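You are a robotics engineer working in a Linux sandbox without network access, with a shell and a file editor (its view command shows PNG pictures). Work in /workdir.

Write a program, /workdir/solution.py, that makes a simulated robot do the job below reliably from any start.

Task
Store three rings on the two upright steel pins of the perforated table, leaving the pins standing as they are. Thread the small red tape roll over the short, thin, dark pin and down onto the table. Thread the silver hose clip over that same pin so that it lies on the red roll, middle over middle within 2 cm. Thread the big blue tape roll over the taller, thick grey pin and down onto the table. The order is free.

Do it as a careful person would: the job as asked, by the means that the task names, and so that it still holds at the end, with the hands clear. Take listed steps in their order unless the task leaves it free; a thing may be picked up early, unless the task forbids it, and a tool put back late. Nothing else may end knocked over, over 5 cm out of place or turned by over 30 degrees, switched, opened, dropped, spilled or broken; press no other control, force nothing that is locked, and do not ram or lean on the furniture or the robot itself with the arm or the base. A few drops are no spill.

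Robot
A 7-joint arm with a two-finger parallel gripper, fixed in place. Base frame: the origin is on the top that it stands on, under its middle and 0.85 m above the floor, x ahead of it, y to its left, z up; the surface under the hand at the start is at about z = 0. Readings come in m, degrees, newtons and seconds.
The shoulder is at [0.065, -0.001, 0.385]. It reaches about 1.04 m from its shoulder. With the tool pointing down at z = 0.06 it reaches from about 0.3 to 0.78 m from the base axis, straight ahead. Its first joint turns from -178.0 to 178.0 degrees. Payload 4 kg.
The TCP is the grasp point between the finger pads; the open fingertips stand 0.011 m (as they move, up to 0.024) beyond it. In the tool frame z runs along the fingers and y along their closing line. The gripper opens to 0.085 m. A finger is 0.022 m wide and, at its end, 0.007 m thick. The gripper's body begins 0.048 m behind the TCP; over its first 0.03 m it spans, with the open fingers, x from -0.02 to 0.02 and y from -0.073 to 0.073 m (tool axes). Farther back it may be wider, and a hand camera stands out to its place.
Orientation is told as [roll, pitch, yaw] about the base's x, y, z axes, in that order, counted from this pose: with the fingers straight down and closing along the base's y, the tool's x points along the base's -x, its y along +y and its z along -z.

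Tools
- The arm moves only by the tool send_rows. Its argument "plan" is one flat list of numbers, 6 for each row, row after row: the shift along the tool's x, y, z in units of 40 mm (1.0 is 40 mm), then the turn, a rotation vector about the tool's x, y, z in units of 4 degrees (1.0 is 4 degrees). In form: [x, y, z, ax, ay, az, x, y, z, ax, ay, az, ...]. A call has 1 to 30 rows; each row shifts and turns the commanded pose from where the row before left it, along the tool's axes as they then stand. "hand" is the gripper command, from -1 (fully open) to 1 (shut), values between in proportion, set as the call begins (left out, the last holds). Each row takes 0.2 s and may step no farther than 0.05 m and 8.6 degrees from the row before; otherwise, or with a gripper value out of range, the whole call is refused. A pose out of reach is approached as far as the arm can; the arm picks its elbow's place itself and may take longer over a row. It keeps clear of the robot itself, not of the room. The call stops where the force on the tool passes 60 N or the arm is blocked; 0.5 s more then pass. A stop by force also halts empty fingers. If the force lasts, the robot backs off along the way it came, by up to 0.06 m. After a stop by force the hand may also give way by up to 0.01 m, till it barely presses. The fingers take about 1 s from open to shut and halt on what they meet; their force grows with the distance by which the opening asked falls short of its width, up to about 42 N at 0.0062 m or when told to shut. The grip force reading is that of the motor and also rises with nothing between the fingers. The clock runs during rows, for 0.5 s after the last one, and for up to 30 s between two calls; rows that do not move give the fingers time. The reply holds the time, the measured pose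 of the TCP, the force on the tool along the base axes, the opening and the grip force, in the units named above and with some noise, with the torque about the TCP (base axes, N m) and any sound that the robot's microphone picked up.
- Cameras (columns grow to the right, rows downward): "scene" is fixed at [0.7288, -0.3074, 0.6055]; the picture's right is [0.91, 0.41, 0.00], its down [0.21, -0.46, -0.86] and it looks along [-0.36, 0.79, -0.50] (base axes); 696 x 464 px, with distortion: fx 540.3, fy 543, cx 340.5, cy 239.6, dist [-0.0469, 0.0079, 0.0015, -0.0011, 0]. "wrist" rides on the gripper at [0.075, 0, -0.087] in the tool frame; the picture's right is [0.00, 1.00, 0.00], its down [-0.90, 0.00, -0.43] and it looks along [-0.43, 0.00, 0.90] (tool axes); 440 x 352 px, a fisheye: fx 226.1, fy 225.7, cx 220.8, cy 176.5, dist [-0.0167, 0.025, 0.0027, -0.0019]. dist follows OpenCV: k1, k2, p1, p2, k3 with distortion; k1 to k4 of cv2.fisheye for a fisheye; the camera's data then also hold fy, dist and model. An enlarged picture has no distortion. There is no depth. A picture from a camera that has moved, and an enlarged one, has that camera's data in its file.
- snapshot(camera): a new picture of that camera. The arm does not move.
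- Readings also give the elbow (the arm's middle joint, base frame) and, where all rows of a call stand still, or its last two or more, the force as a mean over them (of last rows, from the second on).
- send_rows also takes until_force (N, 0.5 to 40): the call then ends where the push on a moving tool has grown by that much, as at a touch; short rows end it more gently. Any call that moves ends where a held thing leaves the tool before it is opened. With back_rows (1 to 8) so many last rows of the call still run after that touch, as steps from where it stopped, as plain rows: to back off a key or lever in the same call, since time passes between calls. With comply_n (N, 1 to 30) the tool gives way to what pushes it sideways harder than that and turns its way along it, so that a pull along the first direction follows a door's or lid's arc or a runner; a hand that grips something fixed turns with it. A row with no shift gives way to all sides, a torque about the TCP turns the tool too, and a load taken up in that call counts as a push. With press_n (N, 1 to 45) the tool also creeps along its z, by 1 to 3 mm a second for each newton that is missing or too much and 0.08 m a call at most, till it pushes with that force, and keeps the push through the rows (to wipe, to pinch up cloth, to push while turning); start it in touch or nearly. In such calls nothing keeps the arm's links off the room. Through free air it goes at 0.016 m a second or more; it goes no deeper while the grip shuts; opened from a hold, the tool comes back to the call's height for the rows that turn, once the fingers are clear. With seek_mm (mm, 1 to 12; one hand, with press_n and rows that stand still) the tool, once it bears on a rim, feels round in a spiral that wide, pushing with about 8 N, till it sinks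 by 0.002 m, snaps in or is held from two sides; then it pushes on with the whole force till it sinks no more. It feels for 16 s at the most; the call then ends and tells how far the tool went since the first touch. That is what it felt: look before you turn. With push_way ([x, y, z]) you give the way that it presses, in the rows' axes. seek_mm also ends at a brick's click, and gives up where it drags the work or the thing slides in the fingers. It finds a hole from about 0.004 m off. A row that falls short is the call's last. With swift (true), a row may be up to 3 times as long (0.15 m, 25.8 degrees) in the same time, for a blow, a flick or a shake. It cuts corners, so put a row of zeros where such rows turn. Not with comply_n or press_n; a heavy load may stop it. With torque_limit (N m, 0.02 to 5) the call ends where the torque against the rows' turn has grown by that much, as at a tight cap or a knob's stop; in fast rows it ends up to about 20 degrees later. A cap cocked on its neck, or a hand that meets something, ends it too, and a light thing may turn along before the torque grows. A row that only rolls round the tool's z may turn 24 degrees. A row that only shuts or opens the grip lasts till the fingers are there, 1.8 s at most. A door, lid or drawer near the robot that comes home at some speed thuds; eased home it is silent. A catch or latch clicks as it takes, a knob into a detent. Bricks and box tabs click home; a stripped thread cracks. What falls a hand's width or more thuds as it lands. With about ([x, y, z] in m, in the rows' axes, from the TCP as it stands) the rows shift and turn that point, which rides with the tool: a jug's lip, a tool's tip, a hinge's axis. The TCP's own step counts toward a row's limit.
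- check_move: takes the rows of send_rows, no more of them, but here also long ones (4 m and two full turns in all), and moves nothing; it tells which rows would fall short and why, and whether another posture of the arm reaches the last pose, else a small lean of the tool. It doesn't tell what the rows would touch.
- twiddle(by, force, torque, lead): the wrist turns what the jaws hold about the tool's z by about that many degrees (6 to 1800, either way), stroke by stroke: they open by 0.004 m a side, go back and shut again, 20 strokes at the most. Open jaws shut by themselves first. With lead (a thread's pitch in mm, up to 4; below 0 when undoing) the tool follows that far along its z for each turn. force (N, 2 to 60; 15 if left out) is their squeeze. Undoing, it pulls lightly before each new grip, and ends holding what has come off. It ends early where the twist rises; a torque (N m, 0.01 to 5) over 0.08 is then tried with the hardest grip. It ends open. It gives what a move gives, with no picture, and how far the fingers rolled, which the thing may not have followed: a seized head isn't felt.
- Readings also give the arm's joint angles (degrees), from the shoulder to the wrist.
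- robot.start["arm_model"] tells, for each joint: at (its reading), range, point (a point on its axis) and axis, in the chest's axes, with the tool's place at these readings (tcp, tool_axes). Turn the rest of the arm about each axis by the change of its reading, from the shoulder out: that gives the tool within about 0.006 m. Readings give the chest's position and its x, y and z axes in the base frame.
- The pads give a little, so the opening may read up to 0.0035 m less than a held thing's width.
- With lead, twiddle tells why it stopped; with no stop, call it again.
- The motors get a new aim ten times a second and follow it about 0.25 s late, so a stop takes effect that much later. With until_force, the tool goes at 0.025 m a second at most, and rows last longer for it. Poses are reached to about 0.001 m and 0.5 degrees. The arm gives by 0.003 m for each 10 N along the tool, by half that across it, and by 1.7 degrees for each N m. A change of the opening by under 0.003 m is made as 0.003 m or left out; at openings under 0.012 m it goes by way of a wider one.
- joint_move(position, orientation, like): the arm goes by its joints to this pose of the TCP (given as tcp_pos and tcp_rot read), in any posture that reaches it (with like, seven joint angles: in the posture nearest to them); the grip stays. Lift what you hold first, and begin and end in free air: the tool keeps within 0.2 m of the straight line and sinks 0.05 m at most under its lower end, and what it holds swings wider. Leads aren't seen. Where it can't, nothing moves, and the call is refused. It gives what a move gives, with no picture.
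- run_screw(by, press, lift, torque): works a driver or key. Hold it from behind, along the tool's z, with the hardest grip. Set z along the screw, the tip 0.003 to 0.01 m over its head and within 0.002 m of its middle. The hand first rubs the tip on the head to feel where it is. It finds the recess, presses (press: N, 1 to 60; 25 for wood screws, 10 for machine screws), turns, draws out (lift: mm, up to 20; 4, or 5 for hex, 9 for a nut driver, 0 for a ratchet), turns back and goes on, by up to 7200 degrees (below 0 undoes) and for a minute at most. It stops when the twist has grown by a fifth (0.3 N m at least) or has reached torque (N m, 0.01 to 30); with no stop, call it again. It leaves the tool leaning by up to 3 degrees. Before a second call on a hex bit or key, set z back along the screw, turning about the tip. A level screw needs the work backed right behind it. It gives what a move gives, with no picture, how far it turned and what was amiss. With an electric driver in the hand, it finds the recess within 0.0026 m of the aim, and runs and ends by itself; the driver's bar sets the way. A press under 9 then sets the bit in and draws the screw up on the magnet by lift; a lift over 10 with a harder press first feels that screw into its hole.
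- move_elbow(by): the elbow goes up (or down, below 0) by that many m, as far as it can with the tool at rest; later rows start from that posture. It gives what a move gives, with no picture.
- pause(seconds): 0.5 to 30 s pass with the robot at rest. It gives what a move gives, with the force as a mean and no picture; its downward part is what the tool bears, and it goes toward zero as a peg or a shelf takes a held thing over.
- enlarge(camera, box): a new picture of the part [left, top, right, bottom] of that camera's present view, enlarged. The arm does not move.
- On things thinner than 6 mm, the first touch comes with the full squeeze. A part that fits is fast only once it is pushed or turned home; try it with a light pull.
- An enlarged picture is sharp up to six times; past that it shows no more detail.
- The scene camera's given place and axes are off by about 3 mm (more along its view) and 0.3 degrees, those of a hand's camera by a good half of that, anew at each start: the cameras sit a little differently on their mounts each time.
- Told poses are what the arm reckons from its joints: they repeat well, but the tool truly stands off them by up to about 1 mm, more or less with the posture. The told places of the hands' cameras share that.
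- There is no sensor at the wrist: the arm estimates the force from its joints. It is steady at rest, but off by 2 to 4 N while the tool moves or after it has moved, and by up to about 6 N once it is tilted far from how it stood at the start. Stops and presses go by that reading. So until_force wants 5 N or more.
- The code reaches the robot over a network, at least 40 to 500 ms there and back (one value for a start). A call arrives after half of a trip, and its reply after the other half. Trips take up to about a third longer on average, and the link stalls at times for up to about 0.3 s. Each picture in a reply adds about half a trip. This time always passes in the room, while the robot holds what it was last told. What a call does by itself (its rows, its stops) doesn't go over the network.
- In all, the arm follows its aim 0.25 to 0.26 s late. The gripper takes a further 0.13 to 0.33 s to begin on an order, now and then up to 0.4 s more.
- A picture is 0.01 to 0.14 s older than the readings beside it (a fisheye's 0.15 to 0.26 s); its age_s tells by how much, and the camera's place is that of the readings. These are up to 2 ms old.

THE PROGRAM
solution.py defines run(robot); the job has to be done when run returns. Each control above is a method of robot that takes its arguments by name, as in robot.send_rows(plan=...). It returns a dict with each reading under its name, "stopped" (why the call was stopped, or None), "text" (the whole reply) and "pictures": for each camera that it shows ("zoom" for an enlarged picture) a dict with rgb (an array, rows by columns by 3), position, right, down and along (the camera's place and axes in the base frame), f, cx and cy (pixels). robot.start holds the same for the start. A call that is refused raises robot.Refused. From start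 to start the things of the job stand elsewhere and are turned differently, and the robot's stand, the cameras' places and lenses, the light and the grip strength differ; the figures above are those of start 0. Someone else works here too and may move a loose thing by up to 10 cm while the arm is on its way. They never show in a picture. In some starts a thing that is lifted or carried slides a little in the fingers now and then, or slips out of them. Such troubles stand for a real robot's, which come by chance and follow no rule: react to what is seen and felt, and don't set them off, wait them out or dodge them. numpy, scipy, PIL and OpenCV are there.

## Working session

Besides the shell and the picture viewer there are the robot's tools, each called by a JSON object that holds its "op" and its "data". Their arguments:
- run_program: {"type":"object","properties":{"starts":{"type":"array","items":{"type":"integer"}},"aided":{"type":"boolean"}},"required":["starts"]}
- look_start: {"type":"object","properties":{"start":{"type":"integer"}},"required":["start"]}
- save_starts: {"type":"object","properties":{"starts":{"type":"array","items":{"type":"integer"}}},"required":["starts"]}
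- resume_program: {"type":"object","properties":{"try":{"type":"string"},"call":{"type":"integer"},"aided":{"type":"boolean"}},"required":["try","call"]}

Start 0 reads:
t: 0.0
tcp_pos: [0.0806, 0.4209, 0.3727]
tcp_rot: [-0.1, 0.1, 0.0]
contact_force: [0.0, 0.0, 0.0]
moment: [0.0, 0.0, 0.0]
finger_gap: 0.0851
gripper_force: 0.0
joint angles: [83.9, 17.5, -4.1, 91.9, 1.2, 70.7, 91.7]
elbow: [0.079, 0.125, 0.7861]
chest position: [-0.0001, -0.0001, 0.3849]
chest axes: [[1.0, 0.0004, 0.0], [-0.0004, 1.0, 0.0], [0.0, 0.0, 1.0]]
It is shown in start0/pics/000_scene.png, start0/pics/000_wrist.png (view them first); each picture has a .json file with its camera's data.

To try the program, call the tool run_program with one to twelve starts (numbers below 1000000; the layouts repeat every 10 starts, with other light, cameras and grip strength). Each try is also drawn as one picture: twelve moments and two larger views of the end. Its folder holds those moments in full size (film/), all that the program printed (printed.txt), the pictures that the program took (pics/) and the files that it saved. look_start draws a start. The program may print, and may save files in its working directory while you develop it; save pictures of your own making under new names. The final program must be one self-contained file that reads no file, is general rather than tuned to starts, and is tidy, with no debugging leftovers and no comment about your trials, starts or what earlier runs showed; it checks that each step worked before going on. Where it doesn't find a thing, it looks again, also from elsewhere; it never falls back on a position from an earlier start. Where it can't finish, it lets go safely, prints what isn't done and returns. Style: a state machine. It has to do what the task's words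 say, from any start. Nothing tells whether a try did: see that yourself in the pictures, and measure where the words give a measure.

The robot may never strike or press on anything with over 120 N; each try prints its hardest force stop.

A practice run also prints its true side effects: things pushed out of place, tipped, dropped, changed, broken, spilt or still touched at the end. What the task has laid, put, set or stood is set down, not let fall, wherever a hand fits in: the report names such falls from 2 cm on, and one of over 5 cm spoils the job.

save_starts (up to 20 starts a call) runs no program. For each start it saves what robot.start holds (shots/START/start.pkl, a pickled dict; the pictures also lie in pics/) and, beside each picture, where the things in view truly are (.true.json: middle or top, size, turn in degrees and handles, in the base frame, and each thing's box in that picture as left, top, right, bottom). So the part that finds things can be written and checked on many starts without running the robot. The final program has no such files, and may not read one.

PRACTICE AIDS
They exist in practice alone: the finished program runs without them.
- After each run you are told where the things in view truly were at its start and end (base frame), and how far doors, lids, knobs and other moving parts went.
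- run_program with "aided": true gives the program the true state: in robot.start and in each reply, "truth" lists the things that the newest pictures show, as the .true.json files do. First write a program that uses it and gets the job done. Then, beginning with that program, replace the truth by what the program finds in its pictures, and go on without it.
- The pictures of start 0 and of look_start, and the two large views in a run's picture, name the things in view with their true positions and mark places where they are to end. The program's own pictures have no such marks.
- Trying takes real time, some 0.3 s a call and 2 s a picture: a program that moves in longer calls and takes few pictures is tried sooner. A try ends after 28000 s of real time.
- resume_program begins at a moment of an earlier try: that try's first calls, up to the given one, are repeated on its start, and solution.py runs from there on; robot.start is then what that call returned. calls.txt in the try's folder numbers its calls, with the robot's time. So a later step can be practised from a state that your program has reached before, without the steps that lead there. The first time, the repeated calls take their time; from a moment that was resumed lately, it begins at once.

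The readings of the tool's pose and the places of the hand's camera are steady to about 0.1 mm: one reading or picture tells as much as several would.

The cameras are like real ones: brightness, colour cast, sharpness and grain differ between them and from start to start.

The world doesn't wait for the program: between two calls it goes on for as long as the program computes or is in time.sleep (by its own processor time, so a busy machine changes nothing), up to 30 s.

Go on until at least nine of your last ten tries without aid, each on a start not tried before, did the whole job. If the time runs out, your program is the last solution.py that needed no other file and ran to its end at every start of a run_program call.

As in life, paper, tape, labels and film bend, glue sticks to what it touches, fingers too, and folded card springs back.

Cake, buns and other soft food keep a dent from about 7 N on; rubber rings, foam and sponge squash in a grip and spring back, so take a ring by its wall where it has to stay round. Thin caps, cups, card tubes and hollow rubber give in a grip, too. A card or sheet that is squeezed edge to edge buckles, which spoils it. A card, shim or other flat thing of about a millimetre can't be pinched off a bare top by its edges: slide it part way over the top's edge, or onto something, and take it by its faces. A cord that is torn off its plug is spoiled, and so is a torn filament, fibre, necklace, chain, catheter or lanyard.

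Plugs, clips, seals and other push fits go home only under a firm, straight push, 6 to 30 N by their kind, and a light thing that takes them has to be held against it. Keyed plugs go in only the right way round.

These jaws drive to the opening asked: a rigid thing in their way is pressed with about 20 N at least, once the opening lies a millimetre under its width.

```bash
cd /workdir; ls -laR . | head -50; cat start0/pics/*.json; nproc; free -g; python3 -V; python3 -c "import cv2, scipy, numpy; print(cv2.__version__, scipy.__version__, numpy.__version__)"; pip list 2>/dev/null
```

```text
.:
total 16
drwxr-xr-x  4 agent agent 4096 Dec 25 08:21 .
drwxr-xr-x 22 root  root  4096 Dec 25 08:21 ..
drwxr-xr-x  2 agent agent 4096 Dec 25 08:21 pics
drwxr-xr-x  3 agent agent 4096 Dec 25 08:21 start0

./pics:
total 8
drwxr-xr-x 2 agent agent 4096 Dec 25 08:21 .
drwxr-xr-x 4 agent agent 4096 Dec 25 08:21 ..

./start0:
total 12
drwxr-xr-x 3 agent agent 4096 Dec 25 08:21 .
drwxr-xr-x 4 agent agent 4096 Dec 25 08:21 ..
drwxr-xr-x 2 agent agent 4096 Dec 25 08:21 pics

./start0/pics:
total 636
drwxr-xr-x 2 agent agent   4096 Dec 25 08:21 .
drwxr-xr-x 3 agent agent   4096 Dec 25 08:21 ..
-rw-r--r-- 1 agent agent    275 Jan  1  1970 000_scene.json
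-rw-r--r-- 1 agent agent 372871 Jan  1  1970 000_scene.png
-rw-r--r-- 1 agent agent    272 Jan  1  1970 000_wrist.json
-rw-r--r-- 1 agent agent 256758 Jan  1  1970 000_wrist.png
{"position": [0.7288, -0.3074, 0.6055], "right": [0.9102, 0.4143, 0.0], "down": [0.208, -0.457, -0.8648], "along": [-0.3583, 0.7871, -0.5021], "f": 540.3, "cx": 340.5, "cy": 239.6, "fy": 543.0, "dist": [-0.0469, 0.0079, 0.0015, -0.0011, 0], "model": "radial", "age_s": 0.034}{"position": [0.0053, 0.4209, 0.4597], "right": [0.0012, 1.0, -0.0031], "down": [0.9033, 0.0002, 0.4289], "along": [0.4289, -0.0033, -0.9033], "f": 226.1, "cx": 220.8, "cy": 176.5, "fy": 225.7, "dist": [-0.0167, 0.025, 0.0027, -0.0019], "model": "fisheye", "age_s": 0.189}2
               total        used        free      shared  buff/cache   available
Mem:               3           0           3           0           0           3
Swap:              0           0           0
Python 3.13.15
4.12.0 1.16.1 2.3.5
```

View /workdir/start0/pics/000_scene.png

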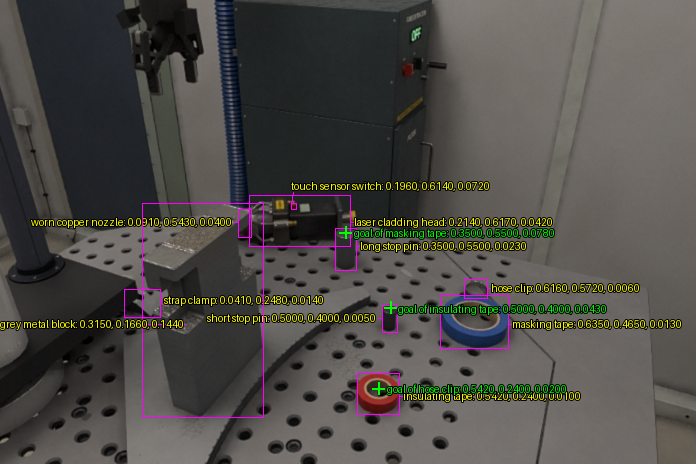

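View /workdir/start0/pics/000_wrist.png

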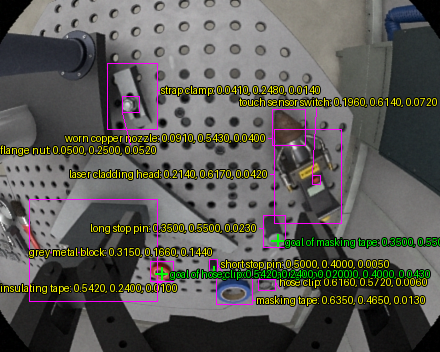

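{"op": "save_starts", "data": {"starts": [0,1,2,3,4,5,6,7,8,9,10,11,12,13,14,15,16,17,18,19]}}

```text
shots/0: start.pkl, pics/000_scene.true.json, pics/000_wrist.true.json
shots/1: start.pkl, pics/000_scene.true.json, pics/000_wrist.true.json
shots/2: start.pkl, pics/000_scene.true.json, pics/000_wrist.true.json
shots/3: start.pkl, pics/000_scene.true.json, pics/000_wrist.true.json
shots/4: start.pkl, pics/000_scene.true.json, pics/000_wrist.true.json
shots/5: start.pkl, pics/000_scene.true.json, pics/000_wrist.true.json
shots/6: start.pkl, pics/000_scene.true.json, pics/000_wrist.true.json
shots/7: start.pkl, pics/000_scene.true.json, pics/000_wrist.true.json
shots/8: start.pkl, pics/000_scene.true.json, pics/000_wrist.true.json
shots/9: start.pkl, pics/000_scene.true.json, pics/000_wrist.true.json
shots/10: start.pkl, pics/000_scene.true.json, pics/000_wrist.true.json
shots/11: start.pkl, pics/000_scene.true.json, pics/000_wrist.true.json
shots/12: start.pkl, pics/000_scene.true.json, pics/000_wrist.true.json
shots/13: start.pkl, pics/000_scene.true.json, pics/000_wrist.true.json
shots/14: start.pkl, pics/000_scene.true.json, pics/000_wrist.true.json
shots/15: start.pkl, pics/000_scene.true.json, pics/000_wrist.true.json
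shots/16: start.pkl, pics/000_scene.true.json, pics/000_wrist.true.json
shots/17: start.pkl, pics/000_scene.true.json, pics/000_wrist.true.json
shots/18: start.pkl, pics/000_scene.true.json, pics/000_wrist.true.json
shots/19: start.pkl, pics/000_scene.true.json, pics/000_wrist.true.json
```

```bash
cd /workdir; ls shots/0 shots/0/pics; cat shots/0/pics/000_scene.true.json; echo; python3 -c "
import pickle
s=pickle.load(open('shots/0/start.pkl','rb'))
for k,v in s.items():
    if k=='pictures':
        for c,p in v.items(): print(c,{a:(b if a!='rgb' else b.shape) for a,b in p.items()})
    else: print(k,v)
"
```

```text
shots/0:
pics
start.pkl

shots/0/pics:
000_scene.json
000_scene.png
000_scene.true.json
000_wrist.json
000_wrist.png
000_wrist.true.json
{"time_s": 0.0, "things": [{"name": "insulating tape", "centre": [0.542, 0.24, 0.01], "size": [0.062, 0.062, 0.019], "yaw": -17.0, "tilt": 0, "foot_top_z": [0.0, 0.019], "box": [357, 373, 399, 414]}, {"name": "short stop pin", "centre": [0.5, 0.4, 0.005], "size": [0.025, 0.025, 0.07], "yaw": 90.0, "tilt": 0, "foot_top_z": [-0.03, 0.04], "box": [382, 305, 397, 332]}, {"name": "hose clip", "centre": [0.616, 0.572, 0.006], "size": [0.042, 0.049, 0.012], "yaw": -178.0, "tilt": 0, "foot_top_z": [0.0, 0.012], "box": [464, 279, 487, 298]}, {"name": "masking tape", "centre": [0.635, 0.465, 0.013], "size": [0.112, 0.112, 0.025], "yaw": -79.0, "tilt": 0, "foot_top_z": [0.0, 0.025], "box": [440, 295, 508, 348]}, {"name": "long stop pin", "centre": [0.35, 0.55, 0.023], "size": [0.04, 0.04, 0.105], "yaw": 90.0, "tilt": 0, "foot_top_z": [-0.03, 0.075], "box": [335, 228, 356, 270]}, {"name": "worn copper nozzle", "centre": [0.091, 0.543, 0.04], "size": [0.062, 0.062, 0.058], "yaw": -59.0, "tilt": 90, "foot_top_z": [0.009, 0.071], "box":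 [238, 209, 251, 237]}, {"name": "flange nut", "centre": [0.05, 0.25, 0.052], "size": [0.022, 0.025, 0.018], "yaw": 90.0, "tilt": 0, "foot_top_z": [0.043, 0.061]}, {"name": "touch sensor switch", "centre": [0.196, 0.614, 0.072], "handles": [[0.196, 0.614, 0.074]], "moves": "slides", "axis": [0.52, -0.85, 0.0], "now": 0.0, "shut_open": [0.0, 0.012], "box": [291, 203, 296, 209]}, {"name": "strap clamp", "centre": [0.041, 0.248, 0.014], "size": [0.035, 0.128, 0.043], "yaw": 102.0, "tilt": 11, "foot_top_z": [-0.02, 0.047], "box": [124, 289, 160, 317]}, {"name": "laser cladding head", "centre": [0.214, 0.617, 0.042], "size": [0.115, 0.083, 0.228], "yaw": -59.0, "tilt": 90, "foot_top_z": [0.0, 0.083], "box": [249, 195, 350, 246]}, {"name": "grey metal block", "centre": [0.315, 0.166, 0.144], "size": [0.163, 0.052, 0.248], "yaw": 90.0, "tilt": 0, "foot_top_z": [0.02, 0.268], "box": [142, 203, 263, 417]}]}
stopped None
text t: 0.0
tcp_pos: [0.0806, 0.4209, 0.3727]
tcp_rot: [-0.1, 0.1, 0.0]
contact_force: [0.0, 0.0, 0.0]
moment: [0.0, 0.0, 0.0]
finger_gap: 0.0851
gripper_force: 0.0
joint angles: [83.9, 17.5, -4.1, 91.9, 1.2, 70.7, 91.7]
elbow: [0.079, 0.125, 0.7861]
chest position: [-0.0001, -0.0001, 0.3849]
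chest axes: [[1.0, 0.0004, 0.0], [-0.0004, 1.0, 0.0], [0.0, 0.0, 1.0]]
t 0.0
tcp_pos [0.0806, 0.4209, 0.3727]
tcp_rot [-0.1, 0.1, 0.0]
contact_force [0.0, 0.0, 0.0]
moment [0.0, 0.0, 0.0]
finger_gap 0.0851
gripper_force 0.0
joint angles [83.9, 17.5, -4.1, 91.9, 1.2, 70.7, 91.7]
elbow [0.079, 0.125, 0.7861]
chest position [-0.0001, -0.0001, 0.3849]
chest axes [[1.0, 0.0004, 0.0], [-0.0004, 1.0, 0.0], [0.0, 0.0, 1.0]]
scene {'position': array([ 0.7288, -0.3074,  0.6055]), 'right': array([0.9102, 0.4143, 0.    ]), 'down': array([ 0.208 , -0.457 , -0.8648]), 'along': array([-0.3583,  0.7871, -0.5021]), 'f': 540.3, 'cx': 340.5, 'cy': 239.6, 'fy': 543.0, 'dist': array([-0.0469,  0.0079,  0.0015, -0.0011,  0.    ]), 'model': 'radial', 'age_s': 0.034, 'rgb': (464, 696, 3)}
wrist {'position': array([0.0053, 0.4209, 0.4597]), 'right': array([ 0.0012,  1.    , -0.0031]), 'down': array([9.033e-01, 2.000e-04, 4.289e-01]), 'along': array([ 0.4289, -0.0033, -0.9033]), 'f': 226.1, 'cx': 220.8, 'cy': 176.5, 'fy': 225.7, 'dist': array([-0.0167,  0.025 ,  0.0027, -0.0019]), 'model': 'fisheye', 'age_s': 0.189, 'rgb': (352, 440, 3)}
arm_model {'at': [83.94, 17.5, -4.06, 91.94, 1.24, 70.73, 91.74], 'range': [[-175.0, 175.0], [-126.0, 126.0], [-175.0, 175.0], [2.0, 145.0], [-175.0, 175.0], [-117.0, 117.0], [-175.0, 175.0]], 'point': [[0.06, 0.0, -0.1283], [0.0653, -0.0006, 0.0], [0.0784, 0.0617, 0.2007], [0.0787, 0.1248, 0.4015], [0.0783, 0.3216, 0.3324], [0.0812, 0.4215, 0.2972], [0.0809, 0.4211, 0.1297]], 'axis': [[0.0, 0.0, 1.0], [-0.9944, 0.1055, 0.0], [-0.0317, -0.2991, -0.9537], [-0.999, 0.0381, 0.0213], [-0.0289, -0.9428, 0.3321], [-0.9995, 0.031, 0.001], [0.001, 0.0022, 1.0]], 'slides': [False, False, False, False, False, False, False], 'tcp': [0.0807, 0.4208, -0.0123], 'tool_axes': [[-1.0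, 0.0006, 0.001], [0.0006, 1.0, -0.0022], [-0.001, -0.0022, -1.0]]}
```

```bash
cd /workdir; python3 -c "
import pickle, json
import numpy as np, cv2
for i in range(20):
    s=pickle.load(open(f'shots/{i}/start.pkl','rb'))
    print(i, s['tcp_pos'], s['tcp_rot'], s['chest position'], s['pictures']['scene']['position'], s['pictures']['scene']['along'], s['pictures']['scene']['f'])
    T={}
    for c in ('scene','wrist'):
        for t in json.load(open(f'shots/{i}/pics/000_{c}.true.json'))['things']: T[t['name']]=t
    for n,t in sorted(T.items()):
        if i<11 and 'size' in t: print('    ',n,t['centre'],t['size'],t['yaw'],t['tilt'],t['foot_top_z'])
ims=[pickle.load(open(f'shots/{i}/start.pkl','rb'))['pictures']['scene']['rgb'] for i in range(20)]
for k in range(0,20,4):
    m=np.vstack([np.hstack(ims[k:k+2]),np.hstack(ims[k+2:k+4])])
    cv2.imwrite(f'/tmp/m{k}.png',m[...,::-1])
"
```

```text
0 [0.0806, 0.4209, 0.3727] [-0.1, 0.1, 0.0] [-0.0001, -0.0001, 0.3849] [ 0.7288 -0.3074  0.6055] [-0.3583  0.7871 -0.5021] 540.3
     flange nut [0.05, 0.25, 0.052] [0.022, 0.025, 0.018] 90.0 0 [0.043, 0.061]
     grey metal block [0.315, 0.166, 0.144] [0.163, 0.052, 0.248] 90.0 0 [0.02, 0.268]
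     hose clip [0.616, 0.572, 0.006] [0.042, 0.049, 0.012] -178.0 0 [0.0, 0.012]
     insulating tape [0.542, 0.24, 0.01] [0.062, 0.062, 0.019] -17.0 0 [0.0, 0.019]
     laser cladding head [0.214, 0.617, 0.042] [0.115, 0.083, 0.228] -59.0 90 [0.0, 0.083]
     long stop pin [0.35, 0.55, 0.023] [0.04, 0.04, 0.105] 90.0 0 [-0.03, 0.075]
     masking tape [0.635, 0.465, 0.013] [0.112, 0.112, 0.025] -79.0 0 [0.0, 0.025]
     short stop pin [0.5, 0.4, 0.005] [0.025, 0.025, 0.07] 90.0 0 [-0.03, 0.04]
     strap clamp [0.041, 0.248, 0.014] [0.035, 0.128, 0.043] 102.0 11 [-0.02, 0.047]
     worn copper nozzle [0.091, 0.543, 0.04] [0.062, 0.062, 0.058] -59.0 90 [0.009, 0.071]
1 [0.0746, 0.454, 0.3769] [0.2, 0.0, 0.1] [0.0001, 0.0001, 0.3849] [0.28   1.0291 0.7586] [ 0.0912 -0.6919 -0.7162] 560.5
     flange nut [0.05, 0.25, 0.052] [0.022, 0.025, 0.018] 90.0 0 [0.043, 0.061]
     grey metal block [0.315, 0.166, 0.144] [0.163, 0.052, 0.248] 90.0 0 [0.02, 0.268]
     hose clip [0.48, 0.566, 0.006] [0.042, 0.049, 0.012] 169.0 0 [0.0, 0.012]
     insulating tape [0.594, 0.356, 0.01] [0.062, 0.062, 0.019] -49.0 0 [0.0, 0.019]
     laser cladding head [0.214, 0.617, 0.042] [0.115, 0.083, 0.228] -59.0 90 [0.0, 0.083]
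     long stop pin [0.35, 0.55, 0.023] [0.04, 0.04, 0.105] 90.0 0 [-0.03, 0.075]
     masking tape [0.609, 0.61, 0.013] [0.112, 0.112, 0.025] 144.0 0 [0.0, 0.025]
     short stop pin [0.5, 0.4, 0.005] [0.025, 0.025, 0.07] 90.0 0 [-0.03, 0.04]
     strap clamp [0.041, 0.248, 0.014] [0.035, 0.128, 0.043] 102.0 11 [-0.02, 0.047]
     worn copper nozzle [0.091, 0.543, 0.04] [0.062, 0.062, 0.058] -59.0 90 [0.009, 0.071]
2 [0.4603, 0.0164, 0.3427] [0.0, -0.1, 0.0] [-0.0001, -0.0, 0.3848] [0.9495 0.0253 0.7742] [-0.6049  0.2945 -0.7398] 439.1
     dusting brush [0.422, -0.268, 0.008] [0.22, 0.051, 0.017] -180.0 0 [0.0, 0.017]
     grey metal block [0.315, 0.166, 0.144] [0.163, 0.052, 0.248] 90.0 0 [0.02, 0.268]
     hose clip [0.442, 0.601, 0.006] [0.042, 0.049, 0.012] 180.0 0 [0.0, 0.012]
     insulating tape [0.588, 0.427, 0.01] [0.062, 0.062, 0.019] -147.0 0 [0.0, 0.019]
     long stop pin [0.35, 0.55, 0.023] [0.04, 0.04, 0.105] 90.0 0 [-0.03, 0.075]
     masking tape [0.672, 0.287, 0.013] [0.112, 0.112, 0.025] -15.0 0 [0.0, 0.025]
     new copper nozzle [0.591, -0.205, 0.033] [0.062, 0.062, 0.058] 90.0 0 [0.004, 0.062]
     nozzle tray [0.59, -0.16, 0.007] [0.18, 0.1, 0.014] 92.0 0 [0.0, 0.014]
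     short stop pin [0.5, 0.4, 0.005] [0.025, 0.025, 0.07] 90.0 0 [-0.03, 0.04]
     steel base plate [0.284, 0.169, 0.01] [0.601, 0.325, 0.02] 90.0 0 [0.0, 0.02]
3 [0.2542, 0.4042, 0.3872] [0.0, 0.0, 0.0] [0.0001, -0.0001, 0.3848] [1.1902 0.3331 1.172 ] [-0.6026 -0.0163 -0.7979] 605.5
     fibre dust cap [0.309, 0.676, 0.04] [0.029, 0.029, 0.012] -59.0 90 [0.026, 0.055]
     flange nut [0.05, 0.25, 0.052] [0.022, 0.025, 0.018] 90.0 0 [0.043, 0.061]
     grey metal block [0.316, 0.166, 0.144] [0.163, 0.052, 0.248] 90.0 0 [0.02, 0.268]
     hose clip [0.556, 0.641, 0.006] [0.042, 0.049, 0.012] 148.0 0 [0.0, 0.012]
     insulating tape [0.57, 0.09, 0.01] [0.062, 0.062, 0.019] 174.0 0 [0.0, 0.019]
     laser cladding head [0.214, 0.617, 0.042] [0.115, 0.083, 0.228] -59.0 90 [0.0, 0.083]
     long stop pin [0.35, 0.55, 0.023] [0.04, 0.04, 0.105] 90.0 0 [-0.03, 0.075]
     masking tape [0.64, 0.466, 0.013] [0.112, 0.112, 0.025] -159.0 0 [0.0, 0.025]
     short stop pin [0.5, 0.4, 0.005] [0.025, 0.025, 0.07] 90.0 0 [-0.03, 0.04]
     steel base plate [0.284, 0.169, 0.01] [0.601, 0.325, 0.02] 90.0 0 [0.0, 0.02]
     worn copper nozzle [0.091, 0.543, 0.04] [0.062, 0.062, 0.058] -59.0 90 [0.009, 0.071]
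4 [0.5389, 0.0666, 0.3341] [0.0, 0.1, 0.0] [0.0001, 0.0, 0.3849] [ 1.1083 -0.0032  0.6189] [-0.7664  0.3616 -0.5309] 514.6
     grey metal block [0.315, 0.166, 0.144] [0.163, 0.052, 0.248] 90.0 0 [0.02, 0.268]
     hose clip [0.539, 0.663, 0.006] [0.042, 0.049, 0.012] -37.0 0 [0.0, 0.012]
     insulating tape [0.558, 0.159, 0.01] [0.062, 0.062, 0.019] 93.0 0 [0.0, 0.019]
     long stop pin [0.35, 0.55, 0.023] [0.04, 0.04, 0.105] 90.0 0 [-0.03, 0.075]
     masking tape [0.664, 0.422, 0.013] [0.112, 0.112, 0.025] -48.0 0 [0.0, 0.025]
     new copper nozzle [0.591, -0.205, 0.033] [0.062, 0.062, 0.058] 90.0 0 [0.004, 0.062]
     nozzle tray [0.59, -0.16, 0.007] [0.18, 0.1, 0.014] 92.0 0 [0.0, 0.014]
     short stop pin [0.5, 0.4, 0.005] [0.025, 0.025, 0.07] 90.0 0 [-0.03, 0.04]
     steel base plate [0.284, 0.169, 0.01] [0.601, 0.325, 0.02] 90.0 0 [0.0, 0.02]
5 [0.4619, 0.2488, 0.3379] [0.0, 0.0, 0.1] [-0.0001, 0.0001, 0.3849] [-0.0262  0.8564  0.7119] [ 0.5532 -0.5307 -0.6421] 605.5
     grey metal block [0.315, 0.166, 0.144] [0.163, 0.052, 0.248] 90.0 0 [0.02, 0.268]
     hose clip [0.561, 0.659, 0.006] [0.042, 0.049, 0.012] 92.0 0 [0.0, 0.012]
     insulating tape [0.514, 0.178, 0.01] [0.062, 0.062, 0.019] 163.0 0 [0.0, 0.019]
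     long stop pin [0.35, 0.55, 0.023] [0.04, 0.04, 0.105] 90.0 0 [-0.03, 0.075]
     masking tape [0.616, 0.445, 0.013] [0.112, 0.112, 0.025] 142.0 0 [0.0, 0.025]
     short stop pin [0.5, 0.4, 0.005] [0.025, 0.025, 0.07] 90.0 0 [-0.03, 0.04]
     steel base plate [0.284, 0.169, 0.01] [0.601, 0.325, 0.02] 90.0 0 [0.0, 0.02]
6 [0.4262, 0.0105, 0.3856] [-0.2, -0.1, 0.0] [0.0001, 0.0001, 0.3849] [ 0.8174 -0.1895  0.6681] [-0.5216  0.5975 -0.609 ] 473.7
     grey metal block [0.315, 0.166, 0.144] [0.163, 0.052, 0.248] 90.0 0 [0.02, 0.268]
     hose clip [0.572, 0.413, 0.006] [0.042, 0.049, 0.012] -175.0 0 [0.0, 0.012]
     insulating tape [0.564, 0.199, 0.01] [0.062, 0.062, 0.019] 109.0 0 [0.0, 0.019]
     long stop pin [0.35, 0.55, 0.023] [0.04, 0.04, 0.105] 90.0 0 [-0.03, 0.075]
     masking tape [0.513, 0.572, 0.013] [0.112, 0.112, 0.025] -103.0 0 [0.0, 0.025]
     nozzle tray [0.59, -0.16, 0.007] [0.18, 0.1, 0.014] 92.0 0 [0.0, 0.014]
     short stop pin [0.5, 0.4, 0.005] [0.025, 0.025, 0.07] 90.0 0 [-0.03, 0.04]
     steel base plate [0.284, 0.169, 0.01] [0.601, 0.325, 0.02] 90.0 0 [0.0, 0.02]
7 [0.2981, 0.4251, 0.3649] [0.1, -0.1, 0.0] [-0.0001, -0.0, 0.3847] [ 0.7154 -0.3044  0.7213] [-0.2991  0.6975 -0.6512] 448.8
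     fibre dust cap [0.309, 0.676, 0.04] [0.029, 0.029, 0.012] -59.0 90 [0.026, 0.055]
     flange nut [0.05, 0.25, 0.052] [0.022, 0.025, 0.018] 90.0 0 [0.043, 0.061]
     grey metal block [0.315, 0.166, 0.144] [0.163, 0.052, 0.248] 90.0 0 [0.02, 0.268]
     hose clip [0.489, 0.608, 0.006] [0.042, 0.049, 0.012] -45.0 0 [0.0, 0.012]
     insulating tape [0.627, 0.114, 0.01] [0.062, 0.062, 0.019] 112.0 0 [0.0, 0.019]
     laser cladding head [0.214, 0.617, 0.042] [0.115, 0.083, 0.228] -59.0 90 [0.0, 0.083]
     long stop pin [0.35, 0.55, 0.023] [0.04, 0.04, 0.105] 90.0 0 [-0.03, 0.075]
     masking tape [0.638, 0.427, 0.013] [0.112, 0.112, 0.025] -160.0 0 [0.0, 0.025]
     short stop pin [0.5, 0.4, 0.005] [0.025, 0.025, 0.07] 90.0 0 [-0.03, 0.04]
     steel base plate [0.284, 0.169, 0.01] [0.601, 0.325, 0.02] 90.0 0 [0.0, 0.02]
     worn copper nozzle [0.091, 0.543, 0.04] [0.062, 0.062, 0.058] -59.0 90 [0.009, 0.071]
8 [0.1383, 0.4323, 0.3796] [0.1, 0.0, 0.1] [-0.0, -0.0, 0.3848] [ 0.5805 -0.234   0.859 ] [-0.1615  0.6176 -0.7697] 457.4
     flange nut [0.05, 0.25, 0.052] [0.022, 0.025, 0.018] 90.0 0 [0.043, 0.061]
     grey metal block [0.315, 0.166, 0.144] [0.163, 0.052, 0.248] 90.0 0 [0.02, 0.268]
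     hose clip [0.502, 0.46, 0.006] [0.042, 0.049, 0.012] 131.0 0 [0.0, 0.012]
     insulating tape [0.56, 0.091, 0.01] [0.062, 0.062, 0.019] -87.0 0 [0.0, 0.019]
     laser cladding head [0.214, 0.617, 0.042] [0.115, 0.083, 0.228] -59.0 90 [0.0, 0.083]
     long stop pin [0.35, 0.55, 0.023] [0.04, 0.04, 0.105] 90.0 0 [-0.03, 0.075]
     masking tape [0.655, 0.478, 0.013] [0.112, 0.112, 0.025] -170.0 0 [0.0, 0.025]
     short stop pin [0.5, 0.4, 0.005] [0.025, 0.025, 0.07] 90.0 0 [-0.03, 0.04]
     strap clamp [0.041, 0.248, 0.014] [0.035, 0.128, 0.043] 102.0 11 [-0.02, 0.047]
     worn copper nozzle [0.091, 0.543, 0.04] [0.062, 0.062, 0.058] -59.0 90 [0.009, 0.071]
9 [0.0352, 0.4455, 0.3399] [0.0, 0.0, 0.1] [-0.0, -0.0, 0.3849] [ 0.6381 -0.1341  0.8048] [-0.2879  0.5928 -0.7521] 477.7
     flange nut [0.05, 0.25, 0.052] [0.022, 0.025, 0.018] 90.0 0 [0.043, 0.061]
     grey metal block [0.315, 0.166, 0.144] [0.163, 0.052, 0.248] 90.0 0 [0.02, 0.268]
     hose clip [0.439, 0.663, 0.006] [0.042, 0.049, 0.012] -60.0 0 [0.0, 0.012]
     insulating tape [0.565, 0.215, 0.01] [0.062, 0.062, 0.019] -173.0 0 [0.0, 0.019]
     laser cladding head [0.214, 0.617, 0.042] [0.115, 0.083, 0.228] -59.0 90 [0.0, 0.083]
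     long stop pin [0.35, 0.55, 0.023] [0.04, 0.04, 0.105] 90.0 0 [-0.03, 0.075]
     masking tape [0.611, 0.471, 0.013] [0.112, 0.112, 0.025] -49.0 0 [0.0, 0.025]
     short stop pin [0.5, 0.4, 0.005] [0.025, 0.025, 0.07] 90.0 0 [-0.03, 0.04]
     strap clamp [0.041, 0.248, 0.014] [0.035, 0.128, 0.043] 102.0 11 [-0.02, 0.047]
     worn copper nozzle [0.091, 0.543, 0.04] [0.062, 0.062, 0.058] -59.0 90 [0.009, 0.071]
10 [0.1203, 0.4241, 0.2943] [0.0, 0.0, 0.0] [-0.0, -0.0001, 0.3848] [0.4524 0.888  0.8142] [-0.0798 -0.601  -0.7952] 518.7
     fibre dust cap [0.309, 0.676, 0.04] [0.029, 0.029, 0.012] -59.0 90 [0.026, 0.055]
     flange nut [0.05, 0.25, 0.052] [0.022, 0.025, 0.018] 90.0 0 [0.043, 0.061]
     grey metal block [0.315, 0.166, 0.144] [0.163, 0.052, 0.248] 90.0 0 [0.02, 0.268]
     hose clip [0.616, 0.572, 0.006] [0.042, 0.049, 0.012] -178.0 0 [0.0, 0.012]
     insulating tape [0.542, 0.24, 0.01] [0.062, 0.062, 0.019] -17.0 0 [0.0, 0.019]
     laser cladding head [0.214, 0.617, 0.042] [0.115, 0.083, 0.228] -59.0 90 [0.0, 0.083]
     long stop pin [0.35, 0.55, 0.023] [0.04, 0.04, 0.105] 90.0 0 [-0.03, 0.075]
     masking tape [0.635, 0.465, 0.013] [0.112, 0.112, 0.025] -79.0 0 [0.0, 0.025]
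     short stop pin [0.5, 0.4, 0.005] [0.025, 0.025, 0.07] 90.0 0 [-0.03, 0.04]
     steel base plate [0.284, 0.169, 0.01] [0.601, 0.325, 0.02] 90.0 0 [0.0, 0.02]
     strap clamp [0.041, 0.248, 0.014] [0.035, 0.128, 0.043] 102.0 11 [-0.02, 0.047]
     worn copper nozzle [0.091, 0.543, 0.04] [0.062, 0.062, 0.058] -59.0 90 [0.009, 0.071]
11 [0.21, 0.4092, 0.3874] [0.1, 0.0, 0.0] [0.0001, 0.0, 0.3846] [0.2849 1.0809 0.6164] [ 0.1648 -0.79   -0.5906] 559.1
12 [0.0351, 0.4588, 0.2964] [0.0, 0.0, 0.0] [-0.0001, -0.0, 0.3849] [ 0.5141 -0.3466  0.6857] [-0.121   0.8171 -0.5637] 569.9
13 [0.5424, 0.0324, 0.3028] [0.0, 0.0, 0.0] [-0.0001, -0.0001, 0.3847] [0.4052 1.0421 0.6764] [-0.0014 -0.7588 -0.6514] 480.8
14 [0.2499, 0.3866, 0.3772] [-0.1, 0.0, -0.1] [-0.0001, 0.0, 0.3847] [0.6014 0.8447 0.8801] [-0.1951 -0.5095 -0.8381] 449.3
15 [0.4189, 0.1088, 0.3033] [0.0, 0.0, 0.0] [0.0002, 0.0, 0.3848] [ 0.6889 -0.2447  0.7569] [-0.3424  0.6627 -0.6661] 501.3
16 [0.3142, 0.2782, 0.3387] [0.0, -0.1, 0.0] [0.0, -0.0001, 0.3847] [ 0.5447 -0.2956  0.6771] [-0.1939  0.7724 -0.6048] 494.5
17 [0.5282, 0.1419, 0.3659] [0.0, 0.0, 0.0] [-0.0001, -0.0, 0.3847] [0.9535 0.3242 0.8671] [-0.5954 -0.0313 -0.8028] 474.5
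18 [0.4699, 0.1299, 0.3593] [0.1, -0.1, 0.0] [-0.0001, 0.0002, 0.3845] [0.3926 0.9163 0.693 ] [ 0.0245 -0.7376 -0.6748] 526.7
19 [0.4639, 0.0672, 0.3461] [-0.1, -0.1, 0.1] [0.0001, 0.0001, 0.3847] [1.1273 0.311  0.6452] [-0.8112  0.0445 -0.583 ] 515.0
```

View /tmp/m0.png

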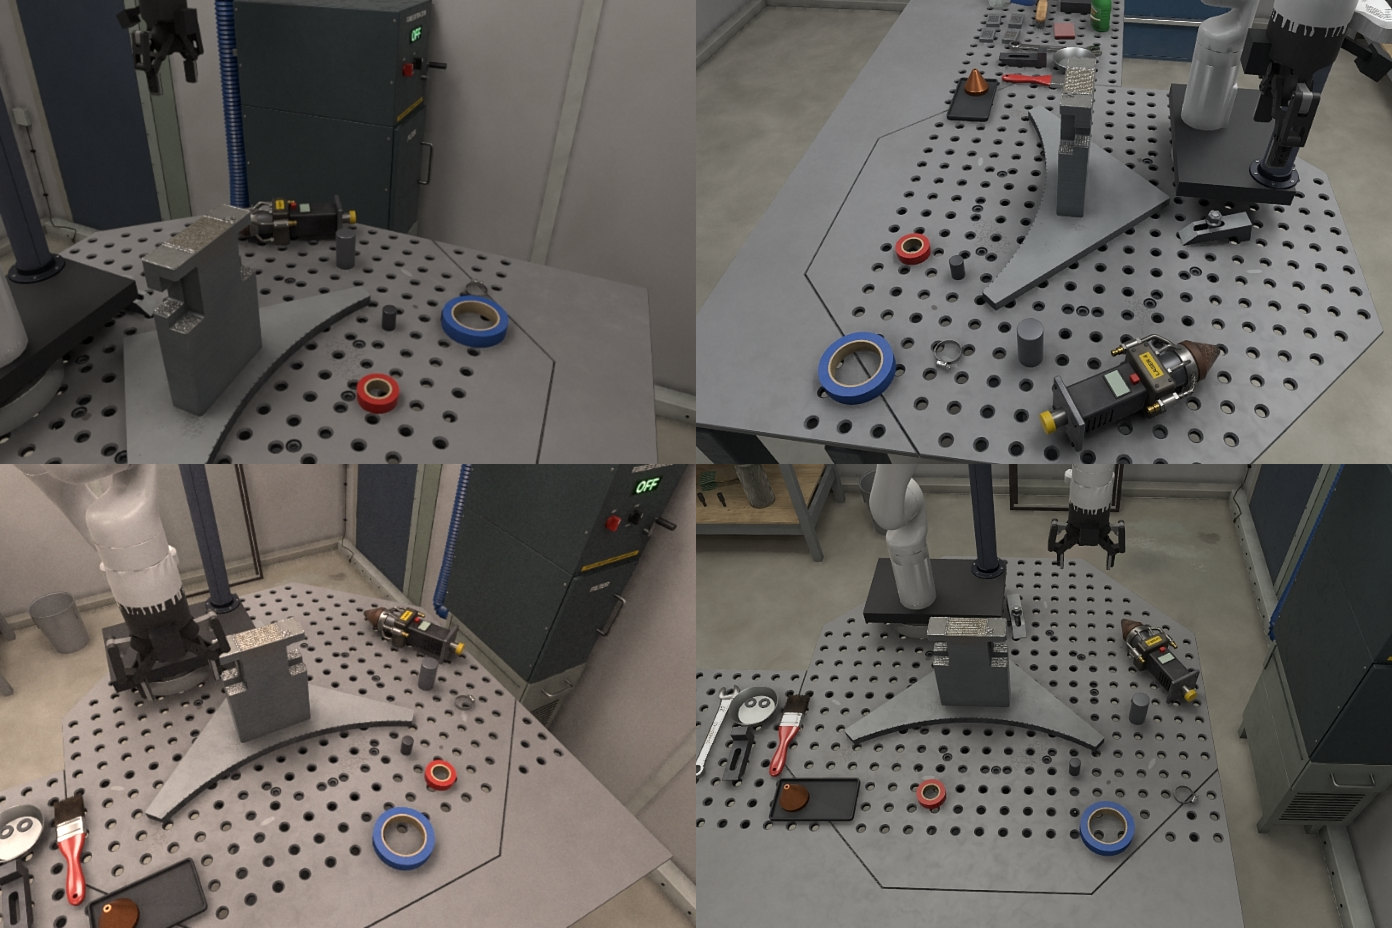

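View /tmp/m4.png

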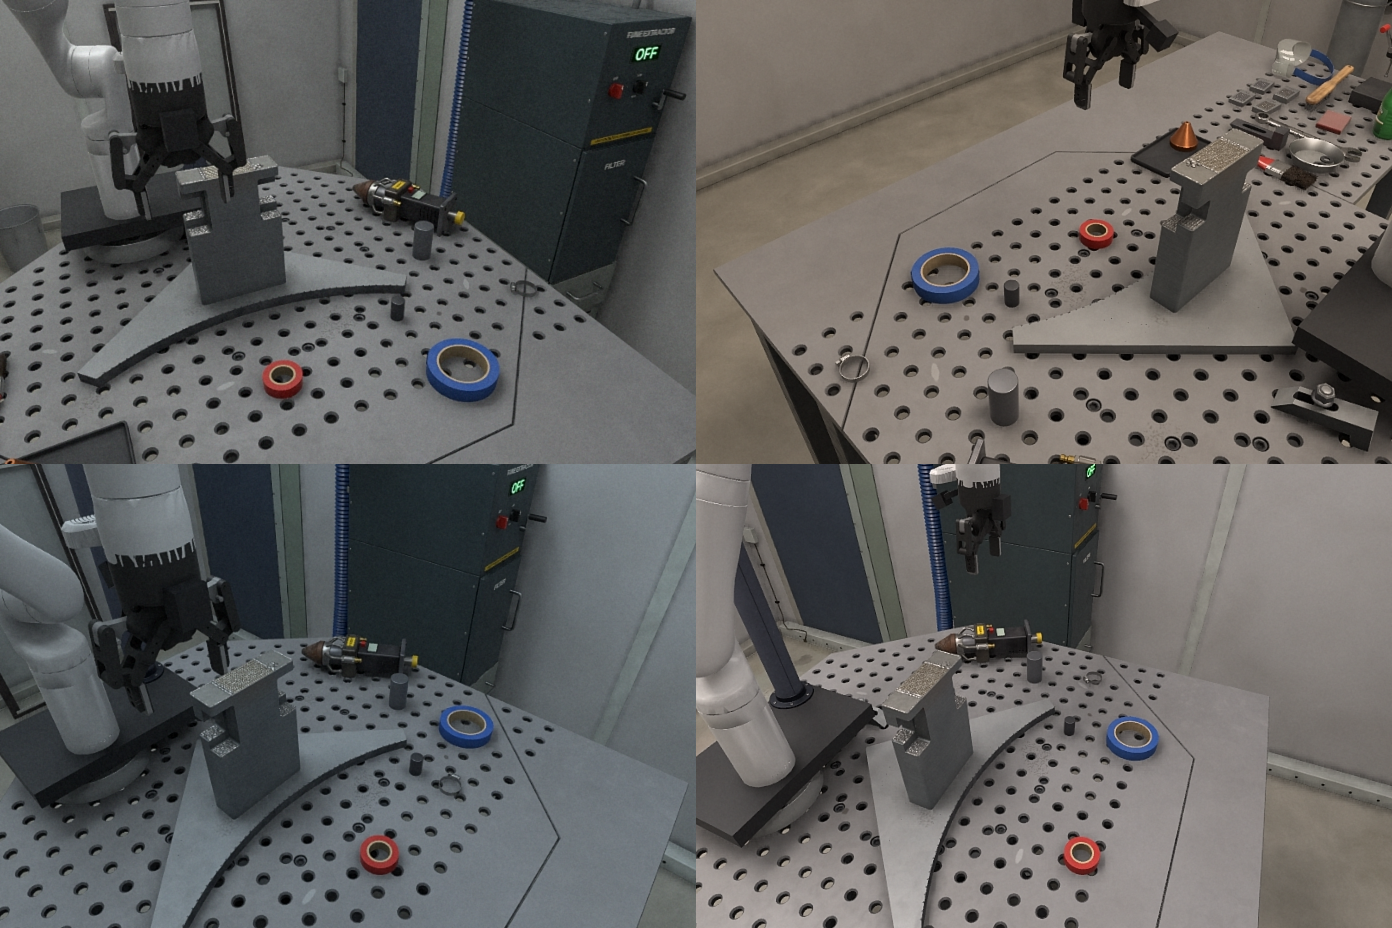

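View /tmp/m8.png

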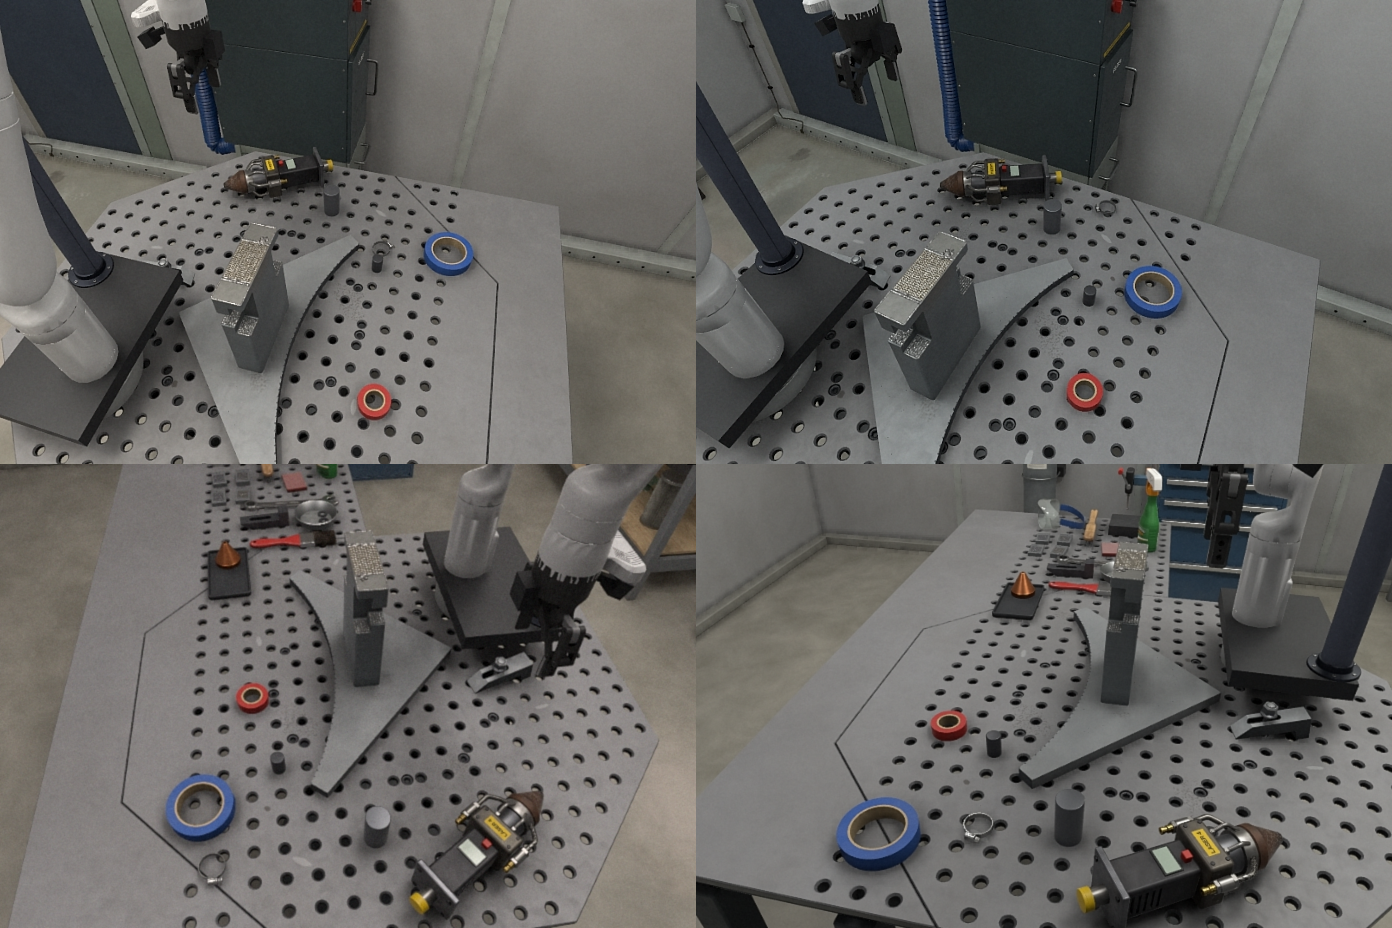

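```bash
mkdir -p /workdir/dev; cd /workdir; cat > dev/base.py <<'EOF'
import numpy as np, cv2, pickle
from scipy.spatial.transform import Rotation as Rot
R0=np.diag([-1.,1,-1])
def pose(r): return np.array(r['tcp_pos'],float), Rot.from_euler('xyz',r['tcp_rot'],degrees=True).as_matrix()@R0
def frame(heading,lean):
    # tool x (camera side) points along heading; fingers lean towards heading
    return Rot.from_euler('z',heading-180,degrees=True).as_matrix()@Rot.from_euler('y',lean,degrees=True).as_matrix()@R0
def rows(p,R,targets):
    out=[]
    for q,S in targets:
        out+=list(R.T@(q-p)/0.04)+list(np.degrees(Rot.from_matrix(R.T@S).as_rotvec())/4)
        p,R=q,S
    return [float(v) for v in out]
class Arm:
    def __init__(s,robot):
        s.r=robot; s.last=robot.start; s.n=0; s.shots=[]
        p,R=pose(s.last); s.h=np.degrees(np.arctan2(R[1,0],R[0,0]))%360; s.l=0
    def go(s,q,h=None,l=None,step=0.04,**kw):
        p,R=pose(s.last); q=np.array(q,float)
        h=s.h if h is None else h; l=s.l if l is None else l
        n=int(max(1,np.ceil(np.linalg.norm(q-p)/step),np.ceil(np.hypot(h-s.h,l-s.l)/7)))
        T=[(p+(q-p)*k/n,frame(s.h+(h-s.h)*k/n,s.l+(l-s.l)*k/n)) for k in range(1,n+1)]
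        for i in range(0,n,30):
            p,R=pose(s.last)
            s.last=s.r.send_rows(plan=rows(p,R,T[i:i+30]),**kw)
        s.h,s.l=h,l
        print('go',q,h,l,'->',s.last['tcp_pos'],s.last['tcp_rot'],s.last['joint angles'],s.last['stopped'],s.last['contact_force'],s.last['finger_gap'],list(s.last.get('pictures',{})))
        return s.last
    def keep(s,r,tag):
        s.shots.append((tag,{k:v for k,v in r.items()}))
        return r
    def dump(s): pickle.dump(s.shots,open('shots.pkl','wb'))
EOF
cat dev/base.py > solution.py; cat >> solution.py <<'EOF'
def run(robot):
    a=Arm(robot)
    print(robot.start.keys())
    p,R=pose(a.last)
    a.go([p[0],p[1],0.40])
    print(a.last['text'])
    r=a.go([0.50,0.38,0.36],65,20)
    r=a.keep(robot.snapshot(camera='wrist'),'w'); print(r['text'], r.keys())
    r=a.keep(robot.enlarge(camera='wrist',box=[110,60,330,236]),'z'); print(r['text'], {k:(v if k!='rgb' else v.shape) for k,v in r['pictures']['zoom'].items()})
    r=a.keep(robot.enlarge(camera='scene',box=[420,260,536,360]),'zs'); print(r['text'], {k:(v if k!='rgb' else v.shape) for k,v in r['pictures']['zoom'].items()})
    p,R=pose(a.last)
    r=robot.check_move(plan=rows(p,R,[(np.array([0.616,0.572,0.1]),frame(65,0))])); print(r)
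    r=robot.check_move(plan=rows(p,R,[(np.array([0.616,0.572,0.1]),frame(65,25))])); print(r)
    a.go([0.60,0.55,0.10],65,25)
    r=a.keep(robot.snapshot(camera='wrist'),'w')
    r=a.keep(robot.enlarge(camera='wrist',box=[165,132,275,220]),'z')
    a.go([0.5,0.4,0.12],60,25)
    r=a.keep(robot.snapshot(camera='wrist'),'w')
    r=a.keep(robot.enlarge(camera='wrist',box=[165,132,275,220]),'z')
    a.go([0.542,0.24,0.10],50,0)
    r=a.keep(robot.snapshot(camera='wrist'),'w')
    a.go([0.60,0.25,0.12],24+90,0,hand=0.6)
    r=a.keep(robot.enlarge(camera='scene',box=[320,130,560,370]),'zs')
    a.go([0.60,0.25,0.12],24,0)
    r=a.keep(robot.enlarge(camera='scene',box=[320,130,560,370]),'zs')
    a.dump()
EOF
```

```text
(no output)
```

{"op": "run_program", "data": {"starts": [0], "aided": true}}

```text
start 0: the program ran to its end; ended at 20 s after 19 calls; force stops 0; side effects: none; picture: runs/002_start0/film.png
truly, at the start (base frame, m): insulating tape middle [0.542, 0.24, 0.01], turned -17.0 degrees; short stop pin middle [0.5, 0.4, 0.005], turned 90.0 degrees; hose clip middle [0.616, 0.572, 0.006], turned -178.0 degrees; masking tape middle [0.635, 0.465, 0.013], turned -79.0 degrees; long stop pin middle [0.35, 0.55, 0.023], turned 90.0 degrees; worn copper nozzle middle [0.091, 0.543, 0.04], turned -59.0 degrees; flange nut middle [0.05, 0.25, 0.052], turned 90.0 degrees; touch sensor switch middle [0.196, 0.614, 0.072], slid to 0.0 (shut 0.0, open 0.012); strap clamp middle [0.041, 0.248, 0.014], turned 102.0 degrees; laser cladding head middle [0.214, 0.617, 0.042], turned -59.0 degrees; grey metal block middle [0.315, 0.166, 0.144], turned 90.0 degrees
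truly, at the end (base frame, m): insulating tape middle [0.542, 0.24, 0.01], turned -17.0 degrees; short stop pin middle [0.5, 0.4, 0.005], turned 90.0 degrees; hose clip middle [0.616, 0.572, 0.006], turned -178.0 degrees; masking tape middle [0.635, 0.465, 0.013], turned -79.0 degrees; long stop pin middle [0.35, 0.55, 0.023], turned 90.0 degrees; grey metal block middle [0.315, 0.166, 0.144], turned 90.0 degrees; steel base plate middle [0.284, 0.169, 0.01], turned 90.0 degrees; nozzle tray middle [0.59, -0.16, 0.007], turned 92.0 degrees
truly, parts that move: touch sensor switch slides from 0 (shut) to 12 (open) mm: 0 at the start, 0 to 0 on the way, 0 at the end
 0.019], 'yaw': -17.0, 'tilt': 0, 'foot_top_z': [0.0, 0.019]}, {'name': 'short stop pin', 'centre': [0.5, 0.4, 0.005], 'size': [0.025, 0.025, 0.07], 'yaw': 90.0, 'tilt': 0, 'foot_top_z': [-0.03, 0.04]}, {'name': 'hose clip', 'centre': [0.616, 0.572, 0.006], 'size': [0.042, 0.049, 0.012], 'yaw': -178.0, 'tilt': 0, 'foot_top_z': [0.0, 0.012]}, {'name': 'masking tape', 'centre': [0.635, 0.465, 0.013], 'size': [0.112, 0.112, 0.025], 'yaw': -79.0, 'tilt': 0, 'foot_top_z': [0.0, 0.025]}, {'name': 'long stop pin', 'centre': [0.35, 0.55, 0.023], 'size': [0.04, 0.04, 0.105], 'yaw': 90.0, 'tilt': 0, 'foot_top_z': [-0.03, 0.075]}, {'name': 'grey metal block', 'centre': [0.315, 0.166, 0.144], 'size': [0.163, 0.052, 0.248], 'yaw': 90.0, 'tilt': 0, 'foot_top_z': [0.02, 0.268]}], 'pictures': {}}
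{'stopped': None, 'text': 'every row is in reach', 'every row is in reach': '', 'truth': [{'name': 'insulating tape', 'centre': [0.542, 0.24, 0.01], 'size': [0.062, 0.062, 0.019], 'yaw': -17.0, 'tilt': 0, 'foot_top_z': [0.0, 0.019]}, {'name': 'short stop pin', 'centre': [0.5, 0.4, 0.005], 'size': [0.025, 0.025, 0.07], 'yaw': 90.0, 'tilt': 0, 'foot_top_z': [-0.03, 0.04]}, {'name': 'hose clip', 'centre': [0.616, 0.572, 0.006], 'size': [0.042, 0.049, 0.012], 'yaw': -178.0, 'tilt': 0, 'foot_top_z': [0.0, 0.012]}, {'name': 'masking tape', 'centre': [0.635, 0.465, 0.013], 'size': [0.112, 0.112, 0.025], 'yaw': -79.0, 'tilt': 0, 'foot_top_z': [0.0, 0.025]}, {'name': 'long stop pin', 'centre': [0.35, 0.55, 0.023], 'size': [0.04, 0.04, 0.105], 'yaw': 90.0, 'tilt': 0, 'foot_top_z': [-0.03, 0.075]}, {'name': 'grey metal block', 'centre': [0.315, 0.166, 0.144], 'size': [0.163, 0.052, 0.248], 'yaw': 90.0, 'tilt': 0, 'foot_top_z': [0.02, 0.268]}], 'pictures': {}}
go [0.6  0.55 0.1 ] 65 25 -> [0.6, 0.5501, 0.1009] [0.1, 24.8, -115.0] [47.5, 66.7, 14.4, 56.9, -36.3, 38.4, 45.7] None [3.3, -0.6, 2.1] 0.0851 []
go [0.5  0.4  0.12] 60 25 -> [0.4991, 0.3992, 0.1192] [0.2, 25.5, -119.8] [33.7, 47.6, -5.4, 102.3, -41.3, 8.8, 63.4] None [2.8, -0.7, -0.7] 0.0851 []
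go [0.542 0.24  0.1  ] 50 0 -> [0.5416, 0.2402, 0.0999] [0.1, -0.2, -130.2] [41.4, 53.8, 25.9, 87.5, -29.2, 45.7, 45.8] None [1.1, -0.6, 1.1] 0.0851 []
go [0.6  0.25 0.12] 114 0 -> [0.6004, 0.2497, 0.119] [-0.1, 0.0, -66.1] [29.9, 55.8, 10.4, 72.5, -10.8, 52.8, 96.5] None [0.0, 0.9, 0.2] 0.0178 []
go [0.6  0.25 0.12] 24 0 -> [0.6003, 0.2505, 0.1208] [-0.3, 0.0, -156.1] [40.3, 58.3, 31.9, 73.2, -32.7, 57.5, 20.7] None [0.6, 0.2, 0.3] 0.0178 []
```

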